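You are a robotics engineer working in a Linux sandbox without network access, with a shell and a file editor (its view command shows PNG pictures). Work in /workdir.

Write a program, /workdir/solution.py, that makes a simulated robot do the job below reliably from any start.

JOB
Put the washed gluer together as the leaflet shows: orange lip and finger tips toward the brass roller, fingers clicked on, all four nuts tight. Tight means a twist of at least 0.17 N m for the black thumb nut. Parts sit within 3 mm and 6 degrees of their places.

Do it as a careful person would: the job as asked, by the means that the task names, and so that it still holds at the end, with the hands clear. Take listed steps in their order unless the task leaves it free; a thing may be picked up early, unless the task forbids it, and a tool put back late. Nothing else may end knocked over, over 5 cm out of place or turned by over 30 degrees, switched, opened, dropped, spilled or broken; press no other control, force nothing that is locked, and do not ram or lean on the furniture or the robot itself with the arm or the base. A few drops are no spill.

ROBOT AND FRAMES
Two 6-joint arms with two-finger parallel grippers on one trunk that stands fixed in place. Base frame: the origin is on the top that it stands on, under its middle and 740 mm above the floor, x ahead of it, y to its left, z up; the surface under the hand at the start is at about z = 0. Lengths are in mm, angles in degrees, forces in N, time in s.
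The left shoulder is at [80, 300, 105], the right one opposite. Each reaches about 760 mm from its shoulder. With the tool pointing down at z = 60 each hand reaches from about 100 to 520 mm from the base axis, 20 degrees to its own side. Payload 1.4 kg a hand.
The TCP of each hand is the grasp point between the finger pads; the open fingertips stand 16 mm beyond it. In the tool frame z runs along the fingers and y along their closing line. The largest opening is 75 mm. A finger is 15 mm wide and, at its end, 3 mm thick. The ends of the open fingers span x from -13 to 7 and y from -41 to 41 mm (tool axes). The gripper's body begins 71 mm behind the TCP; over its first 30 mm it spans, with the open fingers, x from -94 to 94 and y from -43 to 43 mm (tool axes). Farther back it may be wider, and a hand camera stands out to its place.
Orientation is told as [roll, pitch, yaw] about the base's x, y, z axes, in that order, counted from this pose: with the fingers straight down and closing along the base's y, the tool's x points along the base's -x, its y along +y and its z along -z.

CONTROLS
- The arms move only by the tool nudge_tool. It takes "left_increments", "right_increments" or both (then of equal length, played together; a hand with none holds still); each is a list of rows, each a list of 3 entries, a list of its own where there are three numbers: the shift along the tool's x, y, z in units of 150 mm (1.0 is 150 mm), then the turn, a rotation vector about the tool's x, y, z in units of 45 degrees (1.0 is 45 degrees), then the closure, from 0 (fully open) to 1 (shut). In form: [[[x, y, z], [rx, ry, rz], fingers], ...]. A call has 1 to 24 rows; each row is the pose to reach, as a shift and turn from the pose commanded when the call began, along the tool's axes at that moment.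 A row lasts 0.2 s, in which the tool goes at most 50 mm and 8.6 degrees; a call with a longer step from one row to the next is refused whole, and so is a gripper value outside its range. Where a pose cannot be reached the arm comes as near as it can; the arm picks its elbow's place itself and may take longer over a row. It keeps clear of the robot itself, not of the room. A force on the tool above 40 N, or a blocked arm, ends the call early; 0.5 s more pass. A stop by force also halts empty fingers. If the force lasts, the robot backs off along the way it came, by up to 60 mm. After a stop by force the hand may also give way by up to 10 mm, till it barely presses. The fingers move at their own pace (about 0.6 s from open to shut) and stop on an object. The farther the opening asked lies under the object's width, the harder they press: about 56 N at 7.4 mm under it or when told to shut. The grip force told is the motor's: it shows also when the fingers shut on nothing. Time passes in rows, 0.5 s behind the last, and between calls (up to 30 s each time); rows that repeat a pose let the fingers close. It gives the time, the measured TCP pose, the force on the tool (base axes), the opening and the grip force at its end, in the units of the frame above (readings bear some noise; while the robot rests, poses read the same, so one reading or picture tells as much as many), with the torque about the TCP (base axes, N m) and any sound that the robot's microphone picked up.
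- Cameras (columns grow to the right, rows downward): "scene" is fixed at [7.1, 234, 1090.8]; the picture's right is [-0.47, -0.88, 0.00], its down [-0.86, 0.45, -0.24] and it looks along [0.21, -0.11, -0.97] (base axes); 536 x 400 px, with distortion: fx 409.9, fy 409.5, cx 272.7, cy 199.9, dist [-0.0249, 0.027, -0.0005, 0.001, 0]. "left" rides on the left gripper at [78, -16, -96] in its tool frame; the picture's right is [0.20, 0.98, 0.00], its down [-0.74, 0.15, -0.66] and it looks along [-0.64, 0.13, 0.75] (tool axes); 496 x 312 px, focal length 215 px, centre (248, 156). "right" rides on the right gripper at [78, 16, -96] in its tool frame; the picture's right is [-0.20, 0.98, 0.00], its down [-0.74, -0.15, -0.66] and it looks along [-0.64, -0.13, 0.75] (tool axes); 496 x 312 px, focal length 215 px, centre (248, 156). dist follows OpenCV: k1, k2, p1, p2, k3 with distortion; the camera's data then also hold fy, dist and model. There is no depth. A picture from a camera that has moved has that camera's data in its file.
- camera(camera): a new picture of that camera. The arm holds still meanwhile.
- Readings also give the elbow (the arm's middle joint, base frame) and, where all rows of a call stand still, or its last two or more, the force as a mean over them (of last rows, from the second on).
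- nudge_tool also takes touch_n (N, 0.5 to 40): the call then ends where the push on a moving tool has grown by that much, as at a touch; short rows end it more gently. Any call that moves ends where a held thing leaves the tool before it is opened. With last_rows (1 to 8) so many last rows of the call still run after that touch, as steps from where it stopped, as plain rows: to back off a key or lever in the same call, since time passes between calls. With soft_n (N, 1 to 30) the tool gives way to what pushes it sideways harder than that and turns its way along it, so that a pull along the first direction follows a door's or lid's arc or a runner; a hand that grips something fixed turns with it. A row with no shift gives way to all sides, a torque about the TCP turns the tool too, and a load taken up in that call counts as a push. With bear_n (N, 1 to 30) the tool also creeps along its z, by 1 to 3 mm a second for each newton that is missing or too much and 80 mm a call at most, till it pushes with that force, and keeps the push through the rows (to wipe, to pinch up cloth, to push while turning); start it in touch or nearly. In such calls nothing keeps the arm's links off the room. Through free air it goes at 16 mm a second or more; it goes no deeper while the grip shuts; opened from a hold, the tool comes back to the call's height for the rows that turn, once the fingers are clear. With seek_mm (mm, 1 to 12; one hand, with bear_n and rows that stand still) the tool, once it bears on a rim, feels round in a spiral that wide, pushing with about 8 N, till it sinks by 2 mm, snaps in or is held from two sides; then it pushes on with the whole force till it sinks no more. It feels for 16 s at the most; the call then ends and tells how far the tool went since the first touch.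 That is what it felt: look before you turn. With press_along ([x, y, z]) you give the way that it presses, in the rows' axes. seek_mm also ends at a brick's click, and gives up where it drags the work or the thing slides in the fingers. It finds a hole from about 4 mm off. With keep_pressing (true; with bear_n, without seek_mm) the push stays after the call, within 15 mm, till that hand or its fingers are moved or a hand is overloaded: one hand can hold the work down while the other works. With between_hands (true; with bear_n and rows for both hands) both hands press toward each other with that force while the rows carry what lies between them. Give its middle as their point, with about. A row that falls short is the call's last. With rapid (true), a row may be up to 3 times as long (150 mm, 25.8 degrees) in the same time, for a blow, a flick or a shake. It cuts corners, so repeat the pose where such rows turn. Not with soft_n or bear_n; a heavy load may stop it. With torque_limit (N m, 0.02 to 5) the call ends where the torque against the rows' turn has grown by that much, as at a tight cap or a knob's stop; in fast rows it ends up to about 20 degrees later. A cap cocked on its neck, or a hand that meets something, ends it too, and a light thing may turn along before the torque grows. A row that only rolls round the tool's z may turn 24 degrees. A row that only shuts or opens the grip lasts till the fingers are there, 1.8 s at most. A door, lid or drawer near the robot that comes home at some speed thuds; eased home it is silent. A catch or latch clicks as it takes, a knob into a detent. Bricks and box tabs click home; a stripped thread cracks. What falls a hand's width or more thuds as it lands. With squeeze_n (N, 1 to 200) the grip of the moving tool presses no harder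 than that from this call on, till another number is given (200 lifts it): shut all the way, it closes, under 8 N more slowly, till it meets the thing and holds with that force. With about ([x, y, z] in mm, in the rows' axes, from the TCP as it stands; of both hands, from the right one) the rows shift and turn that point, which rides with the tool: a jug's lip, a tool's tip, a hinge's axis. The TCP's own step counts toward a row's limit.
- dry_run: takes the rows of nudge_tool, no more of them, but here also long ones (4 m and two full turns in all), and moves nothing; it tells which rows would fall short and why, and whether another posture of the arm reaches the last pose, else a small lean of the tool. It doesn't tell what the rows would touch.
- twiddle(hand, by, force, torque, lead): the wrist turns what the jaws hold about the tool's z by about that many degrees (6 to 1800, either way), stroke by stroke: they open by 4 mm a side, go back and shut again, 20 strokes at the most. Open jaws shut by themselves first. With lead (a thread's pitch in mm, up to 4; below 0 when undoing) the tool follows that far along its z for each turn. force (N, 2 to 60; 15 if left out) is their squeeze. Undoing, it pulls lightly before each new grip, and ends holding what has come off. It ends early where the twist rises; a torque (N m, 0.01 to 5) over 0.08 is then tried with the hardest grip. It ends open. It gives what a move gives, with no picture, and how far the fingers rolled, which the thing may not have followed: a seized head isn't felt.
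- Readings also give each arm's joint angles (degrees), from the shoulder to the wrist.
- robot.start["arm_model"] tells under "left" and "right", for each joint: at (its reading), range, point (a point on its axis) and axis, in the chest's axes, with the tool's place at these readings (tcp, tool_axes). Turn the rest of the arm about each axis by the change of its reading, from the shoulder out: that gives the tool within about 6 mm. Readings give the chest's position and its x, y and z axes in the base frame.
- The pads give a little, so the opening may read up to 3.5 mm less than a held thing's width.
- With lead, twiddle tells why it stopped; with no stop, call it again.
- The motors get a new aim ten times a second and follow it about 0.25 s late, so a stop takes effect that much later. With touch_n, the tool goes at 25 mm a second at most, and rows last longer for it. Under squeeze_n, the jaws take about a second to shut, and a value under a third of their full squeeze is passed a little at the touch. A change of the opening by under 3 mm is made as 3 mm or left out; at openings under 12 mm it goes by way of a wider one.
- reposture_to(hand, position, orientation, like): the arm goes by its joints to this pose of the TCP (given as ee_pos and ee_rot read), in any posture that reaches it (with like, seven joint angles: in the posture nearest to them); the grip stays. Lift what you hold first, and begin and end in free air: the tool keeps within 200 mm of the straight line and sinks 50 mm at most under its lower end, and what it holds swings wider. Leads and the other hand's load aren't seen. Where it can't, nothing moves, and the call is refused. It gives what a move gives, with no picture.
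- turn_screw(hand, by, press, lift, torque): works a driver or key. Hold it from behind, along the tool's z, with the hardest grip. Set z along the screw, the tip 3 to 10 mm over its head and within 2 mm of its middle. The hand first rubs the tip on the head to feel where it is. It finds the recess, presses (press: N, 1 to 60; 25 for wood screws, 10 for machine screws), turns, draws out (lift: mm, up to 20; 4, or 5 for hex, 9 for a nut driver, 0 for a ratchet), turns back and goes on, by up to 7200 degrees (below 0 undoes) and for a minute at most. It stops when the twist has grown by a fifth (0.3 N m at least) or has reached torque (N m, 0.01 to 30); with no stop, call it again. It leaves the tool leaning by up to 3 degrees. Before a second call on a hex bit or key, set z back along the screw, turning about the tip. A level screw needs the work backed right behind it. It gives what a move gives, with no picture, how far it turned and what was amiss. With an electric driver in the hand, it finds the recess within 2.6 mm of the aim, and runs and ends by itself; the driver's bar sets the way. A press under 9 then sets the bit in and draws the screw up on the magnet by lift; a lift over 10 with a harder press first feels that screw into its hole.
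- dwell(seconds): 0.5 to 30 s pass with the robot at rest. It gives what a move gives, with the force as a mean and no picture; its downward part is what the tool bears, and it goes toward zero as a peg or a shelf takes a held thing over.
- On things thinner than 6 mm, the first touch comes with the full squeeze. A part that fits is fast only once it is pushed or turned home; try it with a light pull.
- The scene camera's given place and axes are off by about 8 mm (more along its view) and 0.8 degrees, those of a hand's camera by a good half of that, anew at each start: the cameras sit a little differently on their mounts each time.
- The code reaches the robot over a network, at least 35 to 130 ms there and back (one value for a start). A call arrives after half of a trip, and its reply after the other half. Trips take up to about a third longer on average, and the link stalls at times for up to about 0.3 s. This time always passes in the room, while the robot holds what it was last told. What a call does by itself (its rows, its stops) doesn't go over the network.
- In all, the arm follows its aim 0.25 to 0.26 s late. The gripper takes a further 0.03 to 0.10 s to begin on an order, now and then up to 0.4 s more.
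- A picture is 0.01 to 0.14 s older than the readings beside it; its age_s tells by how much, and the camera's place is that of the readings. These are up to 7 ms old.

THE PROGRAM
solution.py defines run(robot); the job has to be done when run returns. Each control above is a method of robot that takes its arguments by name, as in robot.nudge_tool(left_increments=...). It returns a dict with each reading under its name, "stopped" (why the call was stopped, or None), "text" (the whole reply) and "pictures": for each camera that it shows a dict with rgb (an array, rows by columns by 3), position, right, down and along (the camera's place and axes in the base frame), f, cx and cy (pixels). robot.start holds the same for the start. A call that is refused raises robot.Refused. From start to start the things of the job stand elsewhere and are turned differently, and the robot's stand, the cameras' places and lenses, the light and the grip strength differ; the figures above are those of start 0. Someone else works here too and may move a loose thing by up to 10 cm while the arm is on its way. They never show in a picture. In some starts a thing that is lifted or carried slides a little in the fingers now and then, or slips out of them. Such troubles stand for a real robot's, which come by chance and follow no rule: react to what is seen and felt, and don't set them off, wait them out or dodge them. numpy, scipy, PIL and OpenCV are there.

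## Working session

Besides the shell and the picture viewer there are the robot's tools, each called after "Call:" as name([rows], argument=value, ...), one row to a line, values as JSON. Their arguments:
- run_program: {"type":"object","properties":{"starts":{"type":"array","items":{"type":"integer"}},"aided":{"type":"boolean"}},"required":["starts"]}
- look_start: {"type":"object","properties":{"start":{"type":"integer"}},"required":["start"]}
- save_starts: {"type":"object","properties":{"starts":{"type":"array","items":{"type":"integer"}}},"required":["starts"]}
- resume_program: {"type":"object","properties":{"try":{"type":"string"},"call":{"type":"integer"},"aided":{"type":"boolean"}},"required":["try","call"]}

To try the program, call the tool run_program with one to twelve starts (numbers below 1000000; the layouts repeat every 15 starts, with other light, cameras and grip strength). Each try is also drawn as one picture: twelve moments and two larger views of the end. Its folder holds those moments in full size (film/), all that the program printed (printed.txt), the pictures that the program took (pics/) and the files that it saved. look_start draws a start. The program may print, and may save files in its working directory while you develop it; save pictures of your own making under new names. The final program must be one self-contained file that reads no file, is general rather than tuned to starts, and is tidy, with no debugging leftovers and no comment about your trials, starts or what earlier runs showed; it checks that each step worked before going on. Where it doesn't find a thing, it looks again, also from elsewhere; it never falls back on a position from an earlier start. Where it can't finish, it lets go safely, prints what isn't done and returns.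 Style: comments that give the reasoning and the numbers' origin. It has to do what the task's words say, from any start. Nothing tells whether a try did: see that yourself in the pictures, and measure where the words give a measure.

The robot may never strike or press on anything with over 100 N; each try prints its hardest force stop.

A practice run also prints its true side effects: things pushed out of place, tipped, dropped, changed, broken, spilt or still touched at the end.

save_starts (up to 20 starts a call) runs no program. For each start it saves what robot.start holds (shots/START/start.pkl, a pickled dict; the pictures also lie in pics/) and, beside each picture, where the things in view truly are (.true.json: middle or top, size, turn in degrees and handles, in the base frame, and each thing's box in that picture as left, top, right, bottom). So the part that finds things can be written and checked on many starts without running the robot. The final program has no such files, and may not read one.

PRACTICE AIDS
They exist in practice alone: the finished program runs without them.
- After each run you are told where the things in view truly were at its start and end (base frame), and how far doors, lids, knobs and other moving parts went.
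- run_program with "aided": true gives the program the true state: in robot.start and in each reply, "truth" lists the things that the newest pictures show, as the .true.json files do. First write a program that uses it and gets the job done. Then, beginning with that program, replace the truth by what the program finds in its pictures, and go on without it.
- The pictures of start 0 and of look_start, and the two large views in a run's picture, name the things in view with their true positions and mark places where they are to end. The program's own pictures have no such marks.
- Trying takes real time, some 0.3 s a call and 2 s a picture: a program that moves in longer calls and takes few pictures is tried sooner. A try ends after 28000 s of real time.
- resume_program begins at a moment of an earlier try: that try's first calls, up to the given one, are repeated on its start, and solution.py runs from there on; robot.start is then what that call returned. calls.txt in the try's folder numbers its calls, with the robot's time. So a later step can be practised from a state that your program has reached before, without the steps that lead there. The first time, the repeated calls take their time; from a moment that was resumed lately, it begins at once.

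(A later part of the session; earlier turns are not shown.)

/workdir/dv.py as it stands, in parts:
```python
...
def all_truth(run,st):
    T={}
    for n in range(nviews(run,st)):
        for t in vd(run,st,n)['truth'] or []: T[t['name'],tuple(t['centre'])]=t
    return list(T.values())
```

```bash
cd /workdir && cat src/p2_vision.py
```

```text
# ---------------------------------------------------------------------------------------------
# Fitting shapes to pictures
# ---------------------------------------------------------------------------------------------

def sigmas(position, angle):
    """Uncertainties of a pose, from mm and degrees (one number, or one for each axis)."""
    return np.r_[np.broadcast_to(position, 3), np.radians(np.broadcast_to(angle, 3))]


def grid(reach, step, axes=np.eye(3)[:2]):
    """Offsets within a disc or ball along the given axes."""
    line = np.arange(-(reach // step), reach // step + 1) * step
    points = np.stack(np.meshgrid(*[line] * len(axes)), -1).reshape(-1, len(axes))
    return points[norm(points, axis=1) <= reach] @ axes


class Fit:
    """A fitted pose, the share of the edge samples that lie on an edge, and their number."""

    def __init__(self, pose, share=0.0, count=0, information=None):
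        self.pose, self.share, self.count, self.information = pose, share, count, information


class View:
    """A picture with its camera's pose. Poses given to its methods are in the same axes as that."""

    def __init__(self, picture):
        self.rgb = picture["rgb"]
        self.focal = picture["f"]
        self.centre = np.array([picture["cx"], picture["cy"]]) - 0.5  # pixel middles are whole numbers here
        self.size = np.array(self.rgb.shape[1::-1])
        self.camera = shift(*picture["position"])
        axes = np.c_[picture["right"], picture["down"], picture["along"]]
        self.camera[:3, :3] = Rotation.from_matrix(axes).as_matrix()
        # The gamma lifts the shadows, where much of the dark blue frame lies.
        self.image = cv2.GaussianBlur(255 * (self.rgb / np.float32(255)) ** np.float32(0.7), (0, 0), 0.5)
        self.blockers = []  # (shape, pose in the camera's axes) of what rides with the camera
        self.oriented = None
        # Light and colour cast vary, so colours are told as log ratios to the table's green.
        logs = np.log(cv2.GaussianBlur(self.rgb.astype(np.float32), (0, 0), 0.8) + 3)
        colour = np.dstack([logs[..., 0] - logs[..., 1], logs[..., 2] - logs[..., 1], logs[..., 1]])
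        green = colour[(colour[..., 0] < -0.06) & (colour[..., 1] < -0.04) & (colour[..., 2] > 3.8)]
        self.colour = colour - (np.median(green, axis=0) if len(green) else 0)  # redder, bluer, brighter

    def pixels(self, points):
        """Where points in the camera's axes show."""
        return points[:, :2] / np.maximum(points[:, 2:], 1) * self.focal + self.centre

    def on_plane(self, uv, height=0.0):
        """The points at that height that show at these pixels (far away, if they look level or up)."""
        rays = np.c_[(uv - self.centre) / self.focal, np.ones(len(uv))] @ self.camera[:3, :3].T
        eye = self.camera[:3, 3]
        return eye + rays * (height - eye[2]) / np.minimum(rays[:, 2:], -1e-3)

    def unblocked(self, points, others=(), margin=3):
        """Which points (camera's axes) lie in the picture and are not behind the hand or `others`."""
        uv = self.pixels(points)
        free = (points[:, 2] > 20) & (uv > margin).all(1) & (uv < self.size - 1 - margin).all(1)
        to_camera = inv(self.camera)
        for shape, pose, grow in ([(s, p, 0.7) for s, p in self.blockers]
                                  + [(s, to_camera @ p, 0.3) for s, p in others]):
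            if free.any():
                back = inv(pose)
                free[free] = ~shape.hides(back[:3, 3], moved(back, points[free]), grow)
        return free

    def visible_edges(self, shape, pose, others=()):
        local = inv(self.camera) @ pose
        rows = shape.outline(inv(local)[:3, 3])
        return rows[self.unblocked(moved(local, rows[:, :3]), others)]

    def project_edges(self, rows, pose):
        """Edge samples in the camera's axes, their pixels, and the edges' normals in the picture."""
        local = inv(self.camera) @ pose
        points = moved(local, rows[:, :3])
        uv = self.pixels(points)
        along = self.pixels(points + 0.1 * rows[:, 3:] @ local[:3, :3].T) - uv
        return points, uv, np.c_[-along[:, 1], along[:, 0]] / (norm(along, axis=1, keepdims=True) + 1e-9)

    def nearest_edges(self, uv, normals, reach):
        """How far along each normal the likeliest edge lies (pixels), and its strength (0 to 1)."""
        t = np.arange(-reach - 1, reach + 1.01, 0.5)
        across = uv[:, None] + t[:, None] * normals[:, None]
        profile = 0
        for side in (-1, 0, 1):
            at = (across + side * normals[:, None, ::-1] * [-1, 1]).astype(np.float32)
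            profile = profile + cv2.remap(self.image, at, None, cv2.INTER_CUBIC, borderMode=cv2.BORDER_REPLICATE) / 3
        slope = norm(profile[:, 2:] - profile[:, :-2], axis=2)
        before, here, after, t = slope[:, :-2], slope[:, 1:-1], slope[:, 2:], t[2:-2]
        peak = (here > before) & (here >= after) & (here > 4)  # the grain gives slopes of up to 4
        merit = np.where(peak, np.minimum(here, 25) ** 0.7 * np.exp(-0.5 * (t / (0.6 * reach)) ** 2), 0)
        best = np.arange(len(uv)), merit.argmax(1)
        bend = np.minimum(before[best] - 2 * here[best] + after[best], -1e-6)
        offset = t[best[1]] + 0.25 * (before[best] - after[best]) / bend
        return np.where(peak[best], offset, 0), np.where(peak[best], np.minimum(here[best] / 15, 1), 0)

    def equations(self, rows, pose, anchor, reach):
        """Normal equations for a small move of the shape in the anchor's axes, and the share that fits."""
        points, uv, normals = self.project_edges(rows, pose)
        offset, strength = self.nearest_edges(uv, normals, reach)
        local = inv(self.camera) @ anchor
        rate = self.focal / points[:, 2:] * np.c_[normals, -(normals * points[:, :2]).sum(1) / points[:, 2]]
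        rate = rate @ local[:3, :3]
        J = np.c_[rate, np.cross(moved(inv(local), points), rate)]
        # An edge is found to 0.25 px, but neighbouring samples share their errors: each counts as 0.7 px.
        weight = 2 * strength / (1 + (offset / (0.3 * reach + 0.1)) ** 2) ** 2
        return J.T @ (J * weight[:, None]), J.T @ (weight * offset), np.mean((abs(offset) < 0.8) & (strength > 0))

    def fit(self, shape, pose, sigma, anchor=None, others=(), reaches=(3, 2, 1.5, 1.5), expected=None):
        """Moves the shape's edges onto the picture's, starting from `pose`.

        The shape is thought to lie at `expected`, give or take `sigma` in the anchor's axes.
        """
        expected = pose if expected is None else expected
        anchor = expected if anchor is None else anchor
        prior = np.diag(sigma ** -2.0)
        rows, seen_at = None, None
        for reach in reaches:
            if rows is None or gap(seen_at, pose)[0] > 1.5 or gap(seen_at, pose)[1] > 2:
                rows, seen_at = self.visible_edges(shape, pose, others), pose
            if len(rows) < 8:
                return Fit(pose, information=0 * prior)
            H, g, share = self.equations(rows, pose, anchor, reach)
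            strayed = untwist(inv(anchor) @ pose @ inv(expected) @ anchor)
            pose = anchor @ twist(np.linalg.solve(H + prior, g - prior @ strayed)) @ inv(anchor) @ pose
        return Fit(pose, share, len(rows), H)

    def silhouette(self, bodies, grow=0):
        """A mask of the pixels that the bodies cover, widened by `grow` pixels."""
        mask = np.zeros(self.rgb.shape[:2], np.uint8)
        for shape, pose in bodies:
            local = inv(self.camera) @ pose
            for corners in shape.corners_by_solid:
                points = moved(local, corners)
                points = points[points[:, 2] > 5]
                if len(points) > 2:
                    outline = cv2.convexHull((16 * self.pixels(points)).round().astype(np.int32))
                    cv2.fillConvexPoly(mask, outline, 1, shift=4)
        return cv2.dilate(mask, np.ones((2 * grow + 1,) * 2)) > 0

    def hand_mask(self):
        return self.silhouette([(shape, self.camera @ pose) for shape, pose in self.blockers], 3)

    def edge_maps(self):
        """Edge strength for eight directions; capped, so that no single strong edge rules."""
        if self.oriented is None:
            smooth = cv2.GaussianBlur(self.image, (0, 0), 0.6)
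            gx, gy = (cv2.Sobel(smooth, cv2.CV_32F, *d) / 8 for d in ((1, 0), (0, 1)))
            slopes = [norm(gx * np.float32(np.cos(t)) + gy * np.float32(np.sin(t)), axis=2)
                      for t in np.arange(8) * np.pi / 8]
            self.oriented = np.array([cv2.GaussianBlur(np.clip(slopes[k] - slopes[k - 4], 0, 8), (0, 0), 0.8)
                                      for k in range(8)])
            self.oriented[:, self.hand_mask()] = 1  # neither for nor against
        return self.oriented

    def read_map(self, values, points, outside, *layer):
        """The values of a map where points (camera's axes, in an array of any shape) show."""
        u, v = self.pixels(points.reshape(-1, 3)).round().astype(int).T.reshape((2,) + points.shape[:-1])
        inside = (u >= 0) & (v >= 0) & (u < self.size[0]) & (v < self.size[1])
        return np.where(inside, values[(*layer, v * inside, u * inside)], outside)

    def sweep(self, shape, poses, offsets, paint=None, count=1):
        """Tries each pose at each offset, and gives those at which edges and colour agree best."""
        found, steps = [], (offsets @ self.camera[:3, :3])[:, None]
        for pose in poses:
            local = inv(self.camera) @ pose
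            rows = shape.outline(inv(local)[:3, 3])
            points, _, normals = self.project_edges(rows[::1 + len(rows) // 120], pose)
            bins = np.round(np.arctan2(normals[:, 1], normals[:, 0]) / np.pi * 8).astype(int) % 8
            votes = self.read_map(self.edge_maps(), points + steps, 1, bins).mean(1)
            if paint is not None:
                faces = shape.faces[::1 + len(shape.faces) // 60, :3]
                votes *= 0.2 + self.read_map(paint, moved(local, faces) + steps, 0.5).mean(1)
            found.append((votes.max(), shift(*offsets[votes.argmax()]) @ pose))
        return [pose for _, pose in sorted(found, key=lambda item: -item[0])[:count]]

    def slide(self, shape, poses, reach, others=(), count=1):
        """Shifts each pose across the picture, by up to `reach` pixels, to where the most edges agree."""
        maps = np.pad(self.edge_maps(), ((0, 0), (reach, reach), (reach, reach)), constant_values=1)
        found = []
        for pose in poses:
            rows = self.visible_edges(shape, pose, others)
            if len(rows) < 8:
                continue
            points, uv, normals = self.project_edges(rows[::1 + len(rows) // 400], pose)
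            bins = np.round(np.arctan2(normals[:, 1], normals[:, 0]) / np.pi * 8).astype(int) % 8
            votes = sum(maps[k, y:y + 2 * reach + 1, x:x + 2 * reach + 1]
                        for (x, y), k in zip(uv.round().astype(int), bins)) / len(uv)
            y, x = np.unravel_index(votes.argmax(), votes.shape)
            step = np.array([x - reach, y - reach]) / np.mean(1 / points[:, 2]) / self.focal
            found.append((votes[y, x], shift(*self.camera[:3, :2] @ step) @ pose))
        return [pose for _, pose in sorted(found, key=lambda item: -item[0])[:count]]
```

```bash
cd /workdir && cat src/p3_arm.py
```

```text
# ---------------------------------------------------------------------------------------------
# The arms
# ---------------------------------------------------------------------------------------------

JOINTS = [0, 1, 3, 4, 5, 6]  # the readings' third joint is a dummy
OPEN = 75.0
STIFFNESS = np.array([80.0, 85, 80, 10, 10, 10])  # N m per radian, from the joints' give under a load
FRICTION = 0.2  # degrees by which a sliding joint trails its aim
# A joint sticks up to 0.4 degrees off its aim. A shake that dies away leaves it in the middle.
SHAKE = np.outer([0.9, -0.8, 0.7, -0.6, 0.5, -0.4, 0.3, 0], [1, 1, -1, 1, 1, 1])


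class Arm:
    """One arm. Its methods take true poses and allow for the errors of the readings."""

    def __init__(self, robot, side):
        self.robot, self.side = robot, side
        self.sign = 1 if side == "left" else -1
        model, chest = robot.start["arm_model"][side], np.round(robot.start["chest position"])
        self.rest, self.limits = np.array(model["at"])[JOINTS], np.array(model["range"])[JOINTS]
        axes, points = np.array(model["axis"])[JOINTS], np.array(model["point"])[JOINTS] + chest
        self.foot = points[0] * [1, 1, 0]
        self.screws = np.zeros((6, 4, 4))
        for screw, axis, point in zip(self.screws, axes / norm(axes, axis=1, keepdims=True), points):
            screw[:3] = np.c_[skew(axis), np.cross(point, axis)]
        self.rest_pose = shift(*model["tcp"] + chest)
        self.rest_pose[:3, :3] = Rotation.from_matrix(np.array(model["tool_axes"]).T).as_matrix()
        self.set_errors(np.zeros(18))
        self.q = self.rest
        self.read(robot.start)
        self.mount = inv(self.reading) @ View(robot.start["pictures"][side]).camera
        self.aim, self.aim_known = self.reading, False  # the commanded pose, which no reply tells
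        self.goal = self.q  # where the joints are meant to be
        self.trim = np.zeros(6)  # what the aim needs beyond that, in degrees
        self.weight, self.load_point = 0.0, np.zeros(3)  # the load, and its place in the tool's axes
        self.grip = OPEN  # the opening asked for
        self.held = None

    # Kinematics

    def set_errors(self, errors):
        """The readings' errors: six joint offsets, a move of the tool and a move of the foot (radians)."""
        self.errors, self.offsets = errors, np.degrees(errors[:6])
        self.tool_error, self.foot_error = twist(errors[6:12]), about(self.foot, twist(errors[12:]))

    def forward(self, q):
        """The pose that is read at these joint angles, and the joints' motions in the tool's axes."""
        t = np.radians(q - self.rest)[:, None, None]
        turns = np.eye(4) + np.sin(t) * self.screws + (1 - np.cos(t)) * (self.screws @ self.screws)
        chain = [self.rest_pose]
        for T in turns[::-1]:
            chain.append(T @ chain[-1])
        outer = np.array(chain[5::-1])
        motions = inv(outer) @ self.screws @ outer
        return chain[-1], motions[:, [0, 1, 2, 2, 0, 1], [3, 3, 3, 1, 2, 0]].T

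    def inverse(self, pose, q):
        scale = np.array([1, 1, 1, 200, 200, 200])  # the wrist is about 200 mm long
        for _ in range(25):
            here, J = self.forward(q)
            error, J = scale * untwist(inv(here) @ pose), scale[:, None] * J
            if abs(error).max() < 0.01:
                return q
            step = np.degrees(np.linalg.solve(J.T @ J + 9 * np.eye(6), J.T @ error))
            q = q + step * min(1, 25 / abs(step).max())
        return None

    def pose_at(self, q):
        return self.foot_error @ self.forward(q + self.offsets)[0] @ self.tool_error

    def joints_for(self, pose, near=None, spare=1.0):
        """Joint angles for a true pose, or None if it would leave less than `spare` degrees to a limit."""
        if near is None:
            bearing = self.bearing_of(pose[:3, 3])
            roll = (yaw_of(pose @ DOWN) - bearing + 180) % 360 - 180
            near = np.array([-self.sign * bearing, 30, 80, 60, 90, self.sign * roll])
        q = self.inverse(inv(self.foot_error) @ pose @ inv(self.tool_error), near + self.offsets)
        return None if q is None or self.spare(q - self.offsets) < spare else q - self.offsets

    def spare(self, q):
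        return min((q - self.limits[:, 0]).min(), (self.limits[:, 1] - q).min())

    def bearing_of(self, point):
        return np.degrees(np.arctan2(point[1] - self.foot[1], point[0] - self.foot[0]))

    def lifted(self, q, height):
        """Joint angles that much higher; the tool leans outward as far as the wrist's range needs it."""
        pose = raised(self.pose_at(q), height)
        outward = turn(yaw=self.bearing_of(pose[:3, 3]))
        for lean in range(0, 50, 4):
            higher = self.joints_for(about(pose[:3, 3], outward @ turn(pitch=-lean) @ inv(outward)) @ pose, q,
                                     min(4, self.spare(q)))
            if higher is not None:
                return higher
        return None

    def give(self, q, force):
        """By how much the aim must lead the joints for the tool to exert a force at the load point."""
        pose, J = self.forward(q)
        force = (self.foot_error @ self.forward(q + self.offsets)[0])[:3, :3].T @ force
        return np.degrees(J.T @ np.r_[force, np.cross(self.load_point, force)] / 1000 / STIFFNESS)

    # Commands

    @property
    def pose(self):
        return self.pose_at(self.q)

    @property
    def lag(self):
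        """How far the load point is from its goal, in the base's axes."""
        return moved(self.pose, self.load_point) - moved(self.pose_at(self.goal), self.load_point)

    def read(self, reply):
        self.reading = shift(*reply[self.side + "_ee_pos"]) @ turn(*reply[self.side + "_ee_rot"]) @ DOWN
        self.q = self.inverse(self.reading, np.array(reply[self.side + "_joint angles"])[JOINTS])
        self.opening = reply[self.side + "_opening"]
        self.text = reply["text"]

    def rows(self, poses):
        steps = [untwist(inv(self.aim) @ pose) for pose in poses]
        return {self.side + "_increments": [[list(x[:3] / 150), list(np.degrees(x[3:]) / 45), 1 - self.grip / OPEN]
                                            for x in steps]}

    def send(self, aims):
        """Plays a row for each set of joint angles."""
        poses = [self.aim]
        for q in aims:
            last, pose = poses[-1], self.forward(q)[0]
            distance, angle = gap(last, pose)
            count = int(max(distance / 48, angle / 8.2)) + 1  # a row may be 50 mm and 8.6 degrees long
            poses += [blend(last, pose, (k + 1) / count) for k in range(count)]
        for first in range(1, len(poses), 24):
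            reply = self.robot.nudge_tool(**self.rows(poses[first:first + 24]))
            self.read(reply)
            self.aim = poses[first:first + 24][-1]
            if reply["stopped"] or "out of reach" in self.text:
                self.aim, self.aim_known, self.goal = self.reading, False, self.q
                note('STOP', self.side, reply["stopped"], [l for l in self.text.split('\n') if 'reach' in l])  # dbg
                raise Trouble(reply["stopped"] or "the pose is out of reach")

    def aim_for(self, q, push=0.0):
        return q + self.trim + self.give(q, np.array([0, 0, self.weight - push]))

    def renew_aim(self):
        """Makes the commanded pose known again by the one call that takes an absolute pose."""
        angles = Rotation.from_matrix((self.aim @ DOWN)[:3, :3]).as_euler("xyz", degrees=True)
        try:
            self.read(self.robot.reposture_to(hand=self.side, position=list(self.aim[:3, 3]),
                                              orientation=list(angles), like=list(np.insert(self.q, 2, 0))))
            self.aim_known, self.trim = True, np.zeros(6)
        except self.robot.Refused:
            pass  # settling makes up for a wrong aim, only more slowly

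    def follow(self, path, push=0.0, shake=False):
        """Goes through a list of joint angles, one a row, leading each moving joint by its friction."""
        steps = np.diff([self.goal] + list(path), axis=0)
        aims = [self.aim_for(q, push) + FRICTION * np.tanh(step / 0.05) for q, step in zip(path, steps)]
        self.goal = path[-1]
        self.send(aims + list(self.aim_for(self.goal, push) + SHAKE) if shake else aims)

    def swing(self, q, shake=False):
        """Goes by the joints, eased at both ends."""
        distance, angle = gap(self.pose_at(self.goal), self.pose_at(q))
        count = int(max(distance / 28, angle / 5, abs(q - self.goal).max() / 5)) + 2
        shares = 0.5 - 0.5 * np.cos(np.pi * np.arange(1, count + 1) / count)
        self.follow([self.goal + share * (q - self.goal) for share in shares], shake=shake)

    def straight(self, pose, step=10.0, push=0.0, shake=False):
        """Goes in a straight line, `step` mm a row."""
        start, path = self.pose_at(self.goal), [self.goal]
        distance, angle = gap(start, pose)
        count = int(max(distance, 3 * angle) / step) + 1
        for k in range(count):
            path.append(self.joints_for(blend(start, pose, (k + 1) / count), path[-1], 0))
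            if path[-1] is None:
                raise Trouble("the way is out of reach")
        self.follow(path[1:], push, shake)

    def settle(self, tolerance=0.6, shaken=False):
        """Brings the tool to its goal in free air, and learns the weight that it carries."""
        for attempt in range(5):
            if attempt or not shaken:
                self.send(self.aim_for(self.goal) + SHAKE)
            error = self.goal - self.q
            note('  settle', self.lag, error, self.weight, self.trim)  # dbg
            if norm(self.lag) < tolerance and abs(error).max() < 0.5:
                return
            per_newton = self.give(self.goal, np.array([0, 0, 1.0]))
            extra = per_newton @ error / (per_newton @ per_newton)
            # Each landing scatters by 0.3 mm, so a small miss is taken only by half.
            gain = 1.0 if norm(self.lag) > 1.5 else 0.5
            self.weight += gain * extra
            self.trim = np.clip(self.trim + 0.6 * gain * (error - extra * per_newton), -1.5, 1.5)

        self.grip = float(np.clip(opening, 0, OPEN))
        self.read(self.robot.nudge_tool(**self.rows([self.aim] * 3)))

    def picture(self):
        view = View(self.robot.camera(camera=self.side)["pictures"][self.side])
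        view.tool, view.q, view.opening = self.pose, self.q, self.opening
        self.mount_camera(view)
        keep(self, view)  # dbg
        return view

    def mount_camera(self, view):
        view.tool = self.pose_at(view.q)
        view.camera = view.tool @ self.mount
        view.blockers = hand_bodies(inv(self.mount), view.opening)[:3]

    def calibrate_camera(self):
        """Finds the camera's place on the hand from the outlines of the fingers at three openings."""
        views = []
        for opening in (15, 45, OPEN):
            self.set_grip(opening)
            views.append(self.picture())
        for view in views:
            view.camera, view.blockers = np.eye(4), []
        told, best = inv(self.mount), Fit(None)
        prior = np.diag(sigmas(4, 0.5) ** -2.0)  # as the task gives the mount's error
        for start in [told] + [view.slide(JAW, [told @ jaw], 22)[0] @ inv(jaw)
                               for view in views[1:] for jaw in jaw_poses(view.opening)]:
            tool = start
            for reach in (8, 6, 4, 3, 2, 1.5, 1.5):
                parts = []
                for view in views:
                    jaws = [tool @ jaw for jaw in jaw_poses(view.opening)]
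                    for jaw, other in (jaws, jaws[::-1]):
                        rows = view.visible_edges(JAW, jaw, [(JAW, other)])
                        parts.append(view.equations(rows, jaw, np.eye(4), reach))
                H, g, share = (sum(column) for column in zip(*parts))
                tool = twist(np.linalg.solve(H + prior, g - prior @ untwist(tool @ inv(told)))) @ tool
            best = max(best, Fit(tool, share / len(parts)), key=lambda fit: fit.share)
        note('mount', self.side, best.share, untwist(best.pose @ inv(told)) * U)  # dbg
        self.mount = inv(best.pose)
```

```bash
cd /workdir && cat src/p5_bench.py && cat src/dev.py && cat e1.py && cat dv.py
```

```text
# ---------------------------------------------------------------------------------------------
# The bench: what stands where, and how the arms get about
# ---------------------------------------------------------------------------------------------

FOOT, TRUNK = post_shape(62, 170), post_shape(45, 420)
CRUISE = 135.0  # clears the studs, the tallest thing of the kit, while the arms are not yet calibrated


class Bench:
    def __init__(self, robot):
        self.robot = robot
        self.arms = [Arm(robot, "left"), Arm(robot, "right")]
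        self.frame = None  # the gluer frame's pose
        self.sightings = []  # (arm, joint angles, the frame in the tool's axes, weight matrix)
        self.fixtures = [(FOOT, shift(*arm.foot)) for arm in self.arms] + [(TRUNK, np.eye(4))]
        self.parts = []

    def obstacles(self, without=()):
        frame = [] if self.frame is None else [(FRAME, self.frame)]
        return self.fixtures + frame + [(part.shape, part.pose) for part in self.parts
                                        if part.pose is not None and part not in without]

    # Getting about

    def bodies(self, arm, tool, opening=None):
        held = [] if arm.held is None else [(arm.held.shape, tool @ arm.held.in_hand)]
        return hand_bodies(tool, arm.opening if opening is None else opening) + held

    def way_is_free(self, arm, stops):
        """Whether the way by the joints keeps 12 mm off what is known, and above what may have been moved."""
        obstacles = self.obstacles()
        for a, b in zip(stops, stops[1:]):
            count = int(max(gap(arm.pose_at(a), arm.pose_at(b))[0] / 15, abs(a - b).max() / 5)) + 1
            for k in range(count + 1):
                bodies = self.bodies(arm, arm.pose_at(a + (b - a) * k / count))
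                if lowest(bodies) < 45 or clearance(bodies, obstacles, 12.0) < 12:
                    return False
        return True

    def robot_allows(self, arm, stops):
        """Asks the robot whether the way keeps clear of its own body."""
        path = [a + (b - a) * share for a, b in zip(stops, stops[1:]) for share in np.arange(1, 7) / 6]
        text = self.robot.dry_run(**arm.rows([arm.forward(arm.aim_for(q))[0] for q in path]))["text"]
        note('dry', text[:200]) if "fall short" in text else None  # dbg
        return "fall short" not in text

    def travel(self, arm, q, shake=False):
        """Takes the arm to these joint angles: straight if that is free, else up, across and down."""
        for height in (0, 25, 50, 80, 110, 140, 170):
            tops = [arm.pose_at(end)[2, 3] for end in (arm.goal, q)]
            level = max(tops) + height - 50
            over = [arm.lifted(end, level - top) if level > top + 3 else end for end, top in zip((arm.goal, q), tops)]
            if any(end is None for end in over):
                break
            if self.way_is_free(arm, over) and self.robot_allows(arm, [arm.goal] + over + [q]):
                if over[0] is not arm.goal:
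                    arm.swing(over[0])
                if not arm.aim_known:
                    arm.renew_aim()
                if over[1] is not q:
                    arm.swing(over[1])
                return arm.swing(q, shake)
        raise Trouble("there is no free way")

    def viewpoint(self, arm, point, distance, yaws=(0, 45, -45, 90, -90), leans=(0, 10, 20, 30, 40), floor=60):
        """Joint angles that show a point in the half of the picture that the fingers leave free."""
        in_tool = moved(arm.mount, np.array([0, -0.27, 0.96]) * distance)
        obstacles = self.obstacles()
        for yaw in yaws:
            for lean in leans:
                tool = shift(*point) @ tool_pose((0, 0, 0), arm.bearing_of(point) + yaw, lean) @ shift(*-in_tool)
                q, bodies = arm.joints_for(tool, spare=4), self.bodies(arm, tool)
                if q is not None and lowest(bodies) > floor and clearance(bodies, obstacles, 15.0) >= 15:
                    return q
        return None

    def look_at(self, arm, point, distance, **limits):
        q = self.viewpoint(arm, point, distance, **limits)
        if q is None:
            return None
        try:
            self.travel(arm, q)
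        except Trouble:
            return None
        return arm.picture()

    def park(self, arm):
        q = arm.joints_for(tool_pose(arm.foot + [250, arm.sign * 60, 185], arm.sign * 14, 15))
        if abs(q - arm.goal).max() > 5:
            self.travel(arm, q)

    # Calibration

    def add_sighting(self, arm, view, fit):
        """Refines the arms' errors and the frame's pose so that they explain all views of the frame."""
        noise = inv(fit.information + np.diag(sigmas(20, 10) ** -2.0)) + np.diag(sigmas(0.3, 0.08) ** 2)
        self.sightings.append((arm, view.q, inv(view.tool) @ fit.pose, inv(noise)))
        # Joints are off by degrees, links and feet by millimetres; the frame lies flat on the table.
        spread = np.r_[np.radians([2.0] * 6), sigmas((1.5, 0.7, 1.5), 0.3), sigmas((2, 2, 4), (0.5, 0.7, 0.5))]
        prior = np.r_[spread, spread, 1e3, 1e3, 1e3] ** -2.0
        for _ in range(3):
            H, g = np.diag(prior), -prior * np.r_[self.arms[0].errors, self.arms[1].errors, 0, 0, 0]
            for seer, q, seen, weight in self.sightings:
                back, J = inv(seer.pose_at(q)), np.zeros((6, 39))
                first = 18 * self.arms.index(seer)
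                J[:, first:first + 18] = np.c_[seer.forward(q + seer.offsets)[1], np.eye(6),
                                               adjoint(back @ shift(*seer.foot))]
                J[:, 36:] = -adjoint(back @ self.frame)[:, [0, 1, 5]]
                error = untwist(back @ self.frame @ inv(seen))
                weight = weight / (1 + error @ weight @ error / 100)
                H, g = H + J.T @ weight @ J, g + J.T @ weight @ error
            step = np.linalg.solve(H, g)
            for k, each in enumerate(self.arms):
                each.set_errors(each.errors + step[18 * k:18 * k + 18])
            self.frame = self.frame @ twist([step[36], step[37], 0, 0, 0, step[38]])
        arm.mount_camera(view)

    def sight_frame(self, arm, view):
        """Finds the frame in a picture of an arm that may still be off by degrees."""
        tilts = (0,) if sum(seer is arm for seer, *_ in self.sightings) > 1 else (-4, 0, 4)
        for guess in frame_guesses(view) if self.frame is None else [self.frame]:
            poses = [about(view.tool[:3, 3], turn(a, b)) @ guess @ turn(yaw=yaw)
                     for a in tilts for b in tilts for yaw in tilts]
            fits = [view.fit(FRAME, pose, sigmas(15, 5), view.tool, reaches=(8, 8, 6, 6, 5, 4, 3, 2, 1.5, 1.5))
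                    for pose in view.slide(FRAME, poses, 20, count=4)]
            best = max(fits, key=lambda fit: fit.share, default=Fit(None))
            note('frame', arm.side, best.share, best.count, '' if self.frame is None or best.pose is None else untwist(inv(self.frame) @ best.pose) * U)  # dbg
            if best.share > 0.7 and best.count > 200:  # a wrong place gives up to 0.6
                if self.frame is None:
                    self.frame = shift(*best.pose[:2, 3]) @ turn(yaw=yaw_of(best.pose))
                self.add_sighting(arm, view, best)
                return True
        return False

    def calibrate(self, arm):
        """Looks at the frame from many postures, which shows the errors of the arm's readings."""
        for point in ((330, 0, 0), (330, 150, 0), (330, -150, 0)):
            view = self.look_at(arm, point if self.frame is None else self.frame[:3, 3], 330, floor=CRUISE)
            if view is not None:
                arm.calibrate_camera()
                arm.mount_camera(view)
                if self.sight_frame(arm, view):
                    break
        else:
            raise Trouble("the frame was not found")
        for x, y, distance, yaw, lean in ((0, 40, 300, 45, 10), (-30, 60, 270, 85, 0), (0, 0, 260, 20, 35),
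                                          (30, -20, 260, -10, 10), (0, 0, 300, -45, 15), (-40, 50, 280, -85, 0),
                                          (-20, -40, 270, -60, 30), (0, 70, 260, 0, 0)):
            view = self.look_at(arm, moved(self.frame, (x, arm.sign * y, 20)), distance, yaws=(yaw, 0.6 * yaw),
                                leans=range(lean, 45, 8), floor=CRUISE - 10)
            if view is not None:
                self.sight_frame(arm, view)
        note('errors', arm.side, arm.errors * np.r_[[57.3] * 6, U, U], untwist(self.frame) * U)  # dbg

    def begin(self):
        for arm in self.arms:
            arm.swing(arm.lifted(arm.goal, 70))
            arm.renew_aim()
        for arm in self.arms:
            self.calibrate(arm)
            self.park(arm)


def frame_guesses(view):
    """Poses round the largest blue patch on the table, the likeliest first."""
    redder, bluer, _ = view.colour.transpose(2, 0, 1)
    mask = cv2.morphologyEx(((bluer > 0.22) & (redder < 0.05)).astype(np.uint8), cv2.MORPH_OPEN, np.ones((5, 5)))
    points = view.on_plane(np.argwhere(mask)[:, ::-1], BASE_TOP)
    points = points[norm(points, axis=1) < 560]
    if len(points) < 2000:
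        return []
    x, y, _ = np.percentile(points, (5, 95), axis=0).mean(0)
    offsets = [(dx, dy, yaw) for dx in range(-60, 61, 20) for dy in range(-60, 61, 20) for yaw in range(-30, 31, 10)]
    offsets.sort(key=lambda o: np.hypot(o[0], o[1]) + 3 * abs(o[2]))
    return [shift(x + dx, y + dy) @ turn(yaw=yaw) for dx, dy, yaw in offsets[:60]]
import os, pickle, time, sys
np.set_printoptions(precision=2, suppress=True, linewidth=200)
cv2.setNumThreads(1)
U = np.array([1, 1, 1, 57.2958, 57.2958, 57.2958])
DEV = dict(n=0, robot=None, calls=0, t0=time.time(), live=False, truth=None, clock=0)
def note(*a):
    if not DEV['live']: return
    s = ' '.join(f'{x:.2f}' if isinstance(x, (float, np.floating)) else str(x) for x in a)
    with open('notes.txt', 'a') as f: f.write(f"[{DEV['calls']} p{DEV['n']-1}] {s}\n")
def keep(arm, view):
    if not DEV['live']: return
    os.makedirs('views', exist_ok=True)
    d = dict(side=arm.side, q=view.q, opening=view.opening, tool=view.tool, mount=arm.mount, errors=arm.errors, truth=DEV['truth'], pic={k: v for k, v in DEV['pic'].items() if k != 'rgb'},
             png=cv2.imencode('.png', view.rgb)[1], world=DEV['world']() if 'world' in DEV else None)
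    pickle.dump(d, open(f"views/{DEV['n']:03d}.pkl", 'wb')); DEV['n'] += 1
class Spy:
    def __init__(s, r): s.r = r; s.start = r.start; s.Refused = r.Refused; DEV['live'] = True
    def __getattr__(s, name):
        def call(**k):
            DEV['calls'] += 1
            r = getattr(s.r, name)(**k)
            if name == 'camera': DEV['truth'] = r.get('truth'); DEV['pic'] = r['pictures'][k['camera']]
            else:
                DEV['clock'] = r.get('clock', DEV['clock']); DEV['reply'] = r
                for l in r['text'].split('\n'):
                    if any(w in l for w in ('sound', 'heard', 'click', 'thud', 'crack', 'microphone')): note('SOUND', l)
            return r
        return call
def guarded(f):
    def run(robot):
        import traceback
        try: f(Spy(robot))
        except Exception: note('CRASH', traceback.format_exc()); print('CRASH', traceback.format_exc().splitlines()[-1])
        note('cpu', time.process_time(), 'real', time.time() - DEV['t0'], 'clock', DEV['clock'])
    return run
SURVEY = ((180, 150, 80, 6), (290, 70, 15, 10), (390, -10, 0, 20), (360, -150, -50, 20), (280, -110, -20, 5), (160, -150, -80, 6), (210, 20, -70, 10))
@guarded
def run(robot):
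    b = Bench(robot)
    s = Shape(8.0); s.prism([(0,0),(10,0),(190,310),(180,310)],(-300,300)); b.fixtures.append((s.done(), shift(500,60)))
    b.begin()
    for arm in b.arms:
        for x, y, yaw, lean in SURVEY:
            q = arm.joints_for(tool_pose(arm.foot + [x, arm.sign * y, 160], arm.sign * yaw, lean))
            try: b.travel(arm, q); arm.picture(); note('survey', arm.side, x, y)
            except Exception as e: note('FAILED', arm.side, x, y, e)
        b.park(arm)
    pickle.dump(dict(frame=b.frame, errors=[a.errors for a in b.arms], mounts=[a.mount for a in b.arms]), open('cal.pkl','wb'))
    note('cpu', time.process_time())
from prog import *
import ld, time, pickle
from ld import grid as tiles, save, vd, nviews, small
def bench(st):
    class R: start=ld.start(st%15)
    return Bench(R)
def load(run,st,n,b=None,cal=None):
    d=vd(run,st,n); v=View(dict(d['pic'],rgb=d['rgb'])); v.q,v.opening,v.tool=d['q'],d['opening'],d['tool']; v.side=d['side']; v.truth=d['truth']; v.d=d
    v.camera=v.tool@d['mount']; v.blockers=hand_bodies(inv(d['mount']),v.opening)[:3]
    if b is not None:
        v.arm=b.arms[d['side']=='right']; v.arm.mount_camera(v)
    return v
def draw(v,items,k=2,others=(),crop=None,gamma=.7):
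    im=cv2.resize(ld.gam(v.rgb,gamma),None,fx=k,fy=k,interpolation=cv2.INTER_CUBIC); cols=[(255,255,0),(255,0,255),(0,255,255),(255,0,0),(255,255,255)]; pts=[]
    for i,(s,p) in enumerate(items):
        rows=v.visible_edges(s,p,[o for o in others if o[1] is not p])
        uv=(v.project_edges(rows,p)[1]+.5)*k if len(rows) else []
        for x,y in uv: im[int(y),int(x)]=cols[i%5]; pts.append((x,y))
    if crop is not None:
        c=(v.pixels(moved(inv(v.camera),np.array([crop[0]],float)))[0]*k).astype(int); w,h=crop[1]*k//2,crop[2]*k//2
        im=np.pad(im,((2000,2000),(2000,2000),(0,0)))[2000+c[1]-h:2000+c[1]+h,2000+c[0]-w:2000+c[0]+w]
    return np.ascontiguousarray(im[::-1,::-1])
def calibrated(run,st):
    b=bench(st); c=pickle.load(open(ld.rundir(run,st)+'/cal.pkl','rb')); b.frame=c['frame']
    for a,e,m in zip(b.arms,c['errors'],c['mounts']): a.set_errors(e); a.mount=m
    return b
def all_truth(run,st):
    T={}
    for n in range(nviews(run,st)):
        for t in vd(run,st,n)['truth'] or []: T[t['name'],tuple(t['centre'])]=t
    return list(T.values())
```

```bash
cd /workdir && cat ld.py && cat t9.py && cat t8.py | head -60 && python3 -c "
from dv import *
for t in all_truth(12,15): print(t)
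" | cut -c1-330
```

```text
import pickle, json, numpy as np, cv2
def start(i): return pickle.load(open(f'/workdir/shots/{i}/start.pkl','rb'))
def truth(i):
    T={}
    out=[]
    for c in ('scene','left','right'):
        for t in json.load(open(f'/workdir/shots/{i}/pics/000_{c}.true.json'))['things']:
            k=(t['name'],tuple(t['centre']))
            if k not in T: T[k]=1; out.append(t)
    return out
def save(n,rgb): cv2.imwrite(f'/workdir/v/{n}.png',np.ascontiguousarray(rgb[...,::-1]))
def log(run):
    import glob
    return pickle.load(open(glob.glob(f'/workdir/runs/{run:03d}_*/log.pkl')[0],'rb'))
def up(im,k,rot=True):
    im=cv2.resize(im,None,fx=k,fy=k,interpolation=cv2.INTER_CUBIC)
    return np.ascontiguousarray(im[::-1,::-1]) if rot else im
def grid(ims,n):
    ims=list(ims); h=max(i.shape[0] for i in ims); w=max(i.shape[1] for i in ims)
    ims=[np.pad(i,((0,h-i.shape[0]),(0,w-i.shape[1]),(0,0))) for i in ims]
    while len(ims)%n: ims.append(ims[0]*0)
    return np.vstack([np.hstack(ims[k:k+n]) for k in range(0,len(ims),n)])
def gam(im,g=0.7): return (255*(im/255.)**g).astype('uint8')
def logs(run,st): return pickle.load(open(f'/workdir/runs/{run:03d}_start{st}/log.pkl','rb'))
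def rundir(run,st=None):
    import glob
    return sorted(glob.glob(f'/workdir/runs/{run:03d}_start{"*" if st is None else st}'))[0]
def vd(run,st,n):
    d=pickle.load(open(f'{rundir(run,st)}/views/{n:03d}.pkl','rb')); d['rgb']=cv2.imdecode(d['png'],1); return d
def nviews(run,st):
    import os
    return len(os.listdir(rundir(run,st)+'/views'))
def small(im,k): return np.ascontiguousarray(cv2.resize(im,None,fx=k,fy=k,interpolation=cv2.INTER_AREA)[::-1,::-1])
from dv import *
from scipy.optimize import minimize
ims=[]
def board(w,h,lean):
    s=Shape(8.); a=np.radians(lean); x,z=h*np.sin(a),h*np.cos(a)
    s.solid([(i*x+d,y,i*z) for i in(0,1) for d in(0,3) for y in(-w/2,w/2)],edges=False)
    for y in(-w/2,w/2): s.line((-.1,y,0),(x-.1,y,z))
    for i in(0,1): s.line((i*x-.1,-w/2,i*z),(i*x-.1,w/2,i*z))
    return s.done()
for st in (15,21,27):
    b=calibrated(12,st); b.frame=raised(b.frame,-2.1); N=nviews(12,st); V=[load(12,st,n,b) for n in range(N) ]; V=[v for v in V if v.opening>70]
    # top view mosaic
    xs,ys=np.meshgrid(np.arange(700,350,-1.5),np.arange(450,-400,-1.5),indexing='ij'); P=np.c_[xs.ravel(),ys.ravel(),xs.ravel()*0-2]
    A=[]
    for v in V:
        c=moved(inv(v.camera),P); w=np.where(v.hand_mask(),np.nan,1)
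        A.append(np.stack([v.read_map(v.colour[...,k]*w,c,np.nan) for k in range(3)],-1))
    m=np.nan_to_num(np.nanmedian(A,0)).reshape(xs.shape+(3,)); g=m[...,2]
    ims.append(np.clip(110*np.exp(np.dstack([g+m[...,0]-.16,g,g+m[...,1]-.13])),0,255).astype('uint8'))
save('a',tiles(ims,3))
from dv import *
SH={'bronze bearing':bearing_shape(15,30),'nylon bearing':bearing_shape(19.4,32),'red cheek cap':cap_shape(),'steel glue pan':pan_shape(),'brass glue roller':roller_shape(20,7),'black rubber roller':roller_shape(14,6),
'orange wiper bar':bar_shape(True),'peg bar':bar_shape(False),'steel feed plate':plate_shape(),'black thumb nut':nut_shape(),'brass stripper finger':finger_shape()}
out={}
for st in (15,16,20,21,22,23,25,27):
    b=calibrated(12,st); TR=all_truth(12,st)
    if st==15: print({t['name'] for t in TR})
    print(st,[(t['centre'],t['yaw']) for t in TR if 'frame' in t['name']],untwist(b.frame)[[0,1,5]]*[1,1,57.3])
    for n in range(4,nviews(12,st)):
        v=load(12,st,n,b)
        if v.opening<70: continue
        for t in TR:
            s=SH.get(t['name'])
            if s is None: continue
            z=25 if 'roller' in t['name'] else 10*('plate' in t['name'] and t['centre'][2]>12)
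            P=shift(*t['centre'][:2],z)@turn(yaw=t['yaw']+90)
            if 'finger' in t['name'] or 'wiper' in t['name']: P=P@shift(x=12.5 if 'finger' in t['name'] else -11)
            c=moved(inv(v.camera)@P,s.skin[::10])
            if v.unblocked(c,[(FRAME,b.frame)]).mean()<.9 or norm(c.mean(0))>400: continue
            g=v.sweep(s,[P@turn(yaw=y) for y in(-4,-2,0,2,4)],grid(20,1.5),count=2)
            f=max((v.fit(s,p,sigmas((5,5,2),(.5,.5,5)),reaches=(3,2,2,1.5,1.5)) for p in g),key=lambda f:f.share)
            m=cv2.erode(v.silhouette([(s,f.pose)]).astype('uint8'),np.ones((3,3)))>0
            out.setdefault(t['name'],[]).append(dict(st=st,n=n,share=f.share,pose=f.pose,P=P,col=v.colour[m&~v.hand_mask()][::3],d=norm(c.mean(0))))
pickle.dump(out,open('t8.pkl','wb'))
for k,o in out.items():
    c=np.vstack([x['col'] for x in o if x['share']>.6]); print(k,len(o),'share',np.percentile([x['share'] for x in o],(5,25,50,90)),'z',np.percentile([x['pose'][2,3]-x['P'][2,3] for x in o],(10,50,90)))
    print('    ',*np.percentile(c,(5,25,50,75,95),axis=0).T)
{'name': 'bronze bearing', 'centre': [223.0, 408.0, 15.0], 'size': [19.0, 38.0, 30.0], 'yaw': -103.0, 'tilt': 0, 'foot_top_z': [0.0, 30.0]}
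{'name': 'nylon bearing', 'centre': [336.0, -325.0, 16.0], 'size': [19.0, 38.0, 32.0], 'yaw': -104.0, 'tilt': 0, 'foot_top_z': [0.0, 32.0]}
{'name': 'red cheek cap', 'centre': [367.0, 482.0, 5.0], 'size': [18.0, 78.0, 10.0], 'yaw': -88.0, 'tilt': 0, 'foot_top_z': [0.0, 10.0]}
{'name': 'bronze bearing', 'centre': [199.0, 487.0, 15.0], 'size': [19.0, 38.0, 30.0], 'yaw': -83.0, 'tilt': 0, 'foot_top_z': [0.0, 30.0]}
{'name': 'nylon bearing', 'centre': [526.0, -299.0, 16.0], 'size': [19.0, 38.0, 32.0], 'yaw': -58.0, 'tilt': 0, 'foot_top_z': [0.0, 32.0]}
{'name': 'red cheek cap', 'centre': [270.0, -393.0, 5.0], 'size': [18.0, 78.0, 10.0], 'yaw': -69.0, 'tilt': 0, 'foot_top_z': [0.0, 10.0]}
{'name': 'steel glue pan', 'centre': [192.0, 301.0, 12.0], 'size': [148.0, 76.0, 24.0], 'yaw': -95.0, 'tilt': 0, 'foot_top_z': [0.0, 24.0]}
{'name': 'brass glue roller', 'centre': [324.0, 315.0, 25.0], 'size': [200.0, 40.0, 40.0], 'yaw': -90.0, 'tilt': 4, 'foot_top_z': [4.0, 46.0]}
{'name': 'black rubber roller', 'centre': [396.0, 315.0, 25.0], 'size': [200.0, 28.0, 28.0], 'yaw': -90.0, 'tilt': 4, 'foot_top_z': [10.0, 40.0]}
{'name': 'orange wiper bar', 'centre': [311.0, -193.0, 8.0], 'size': [196.0, 37.0, 16.0], 'yaw': -90.0, 'tilt': 0, 'foot_top_z': [0.0, 16.0]}
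{'name': 'peg bar', 'centre': [363.0, -190.0, 11.0], 'size': [196.0, 16.0, 22.0], 'yaw': -90.0, 'tilt': 0, 'foot_top_z': [0.0, 23.0]}
{'name': 'steel feed plate', 'centre': [227.0, -197.0, 17.0], 'size': [164.0, 56.0, 14.0], 'yaw': -98.0, 'tilt': 0, 'foot_top_z': [10.0, 24.0]}
{'name': 'black thumb nut', 'centre': [143.0, 44.0, 7.0], 'size': [25.0, 24.0, 13.0], 'yaw': -118.0, 'tilt': 0, 'foot_top_z': [0.0, 13.0]}
{'name': 'black thumb nut', 'centre': [211.0, 172.0, 7.0], 'size': [25.0, 24.0, 13.0], 'yaw': -89.0, 'tilt': 0, 'foot_top_z': [0.0, 13.0]}
{'name': 'black thumb nut', 'centre': [189.0, 125.0, 7.0], 'size': [25.0, 24.0, 13.0], 'yaw': -77.0, 'tilt': 0, 'foot_top_z': [0.0, 13.0]}
{'name': 'black thumb nut', 'centre': [180.0, -55.0, 7.0], 'size': [25.0, 24.0, 13.0], 'yaw': -85.0, 'tilt': 0, 'foot_top_z': [0.0, 13.0]}
```

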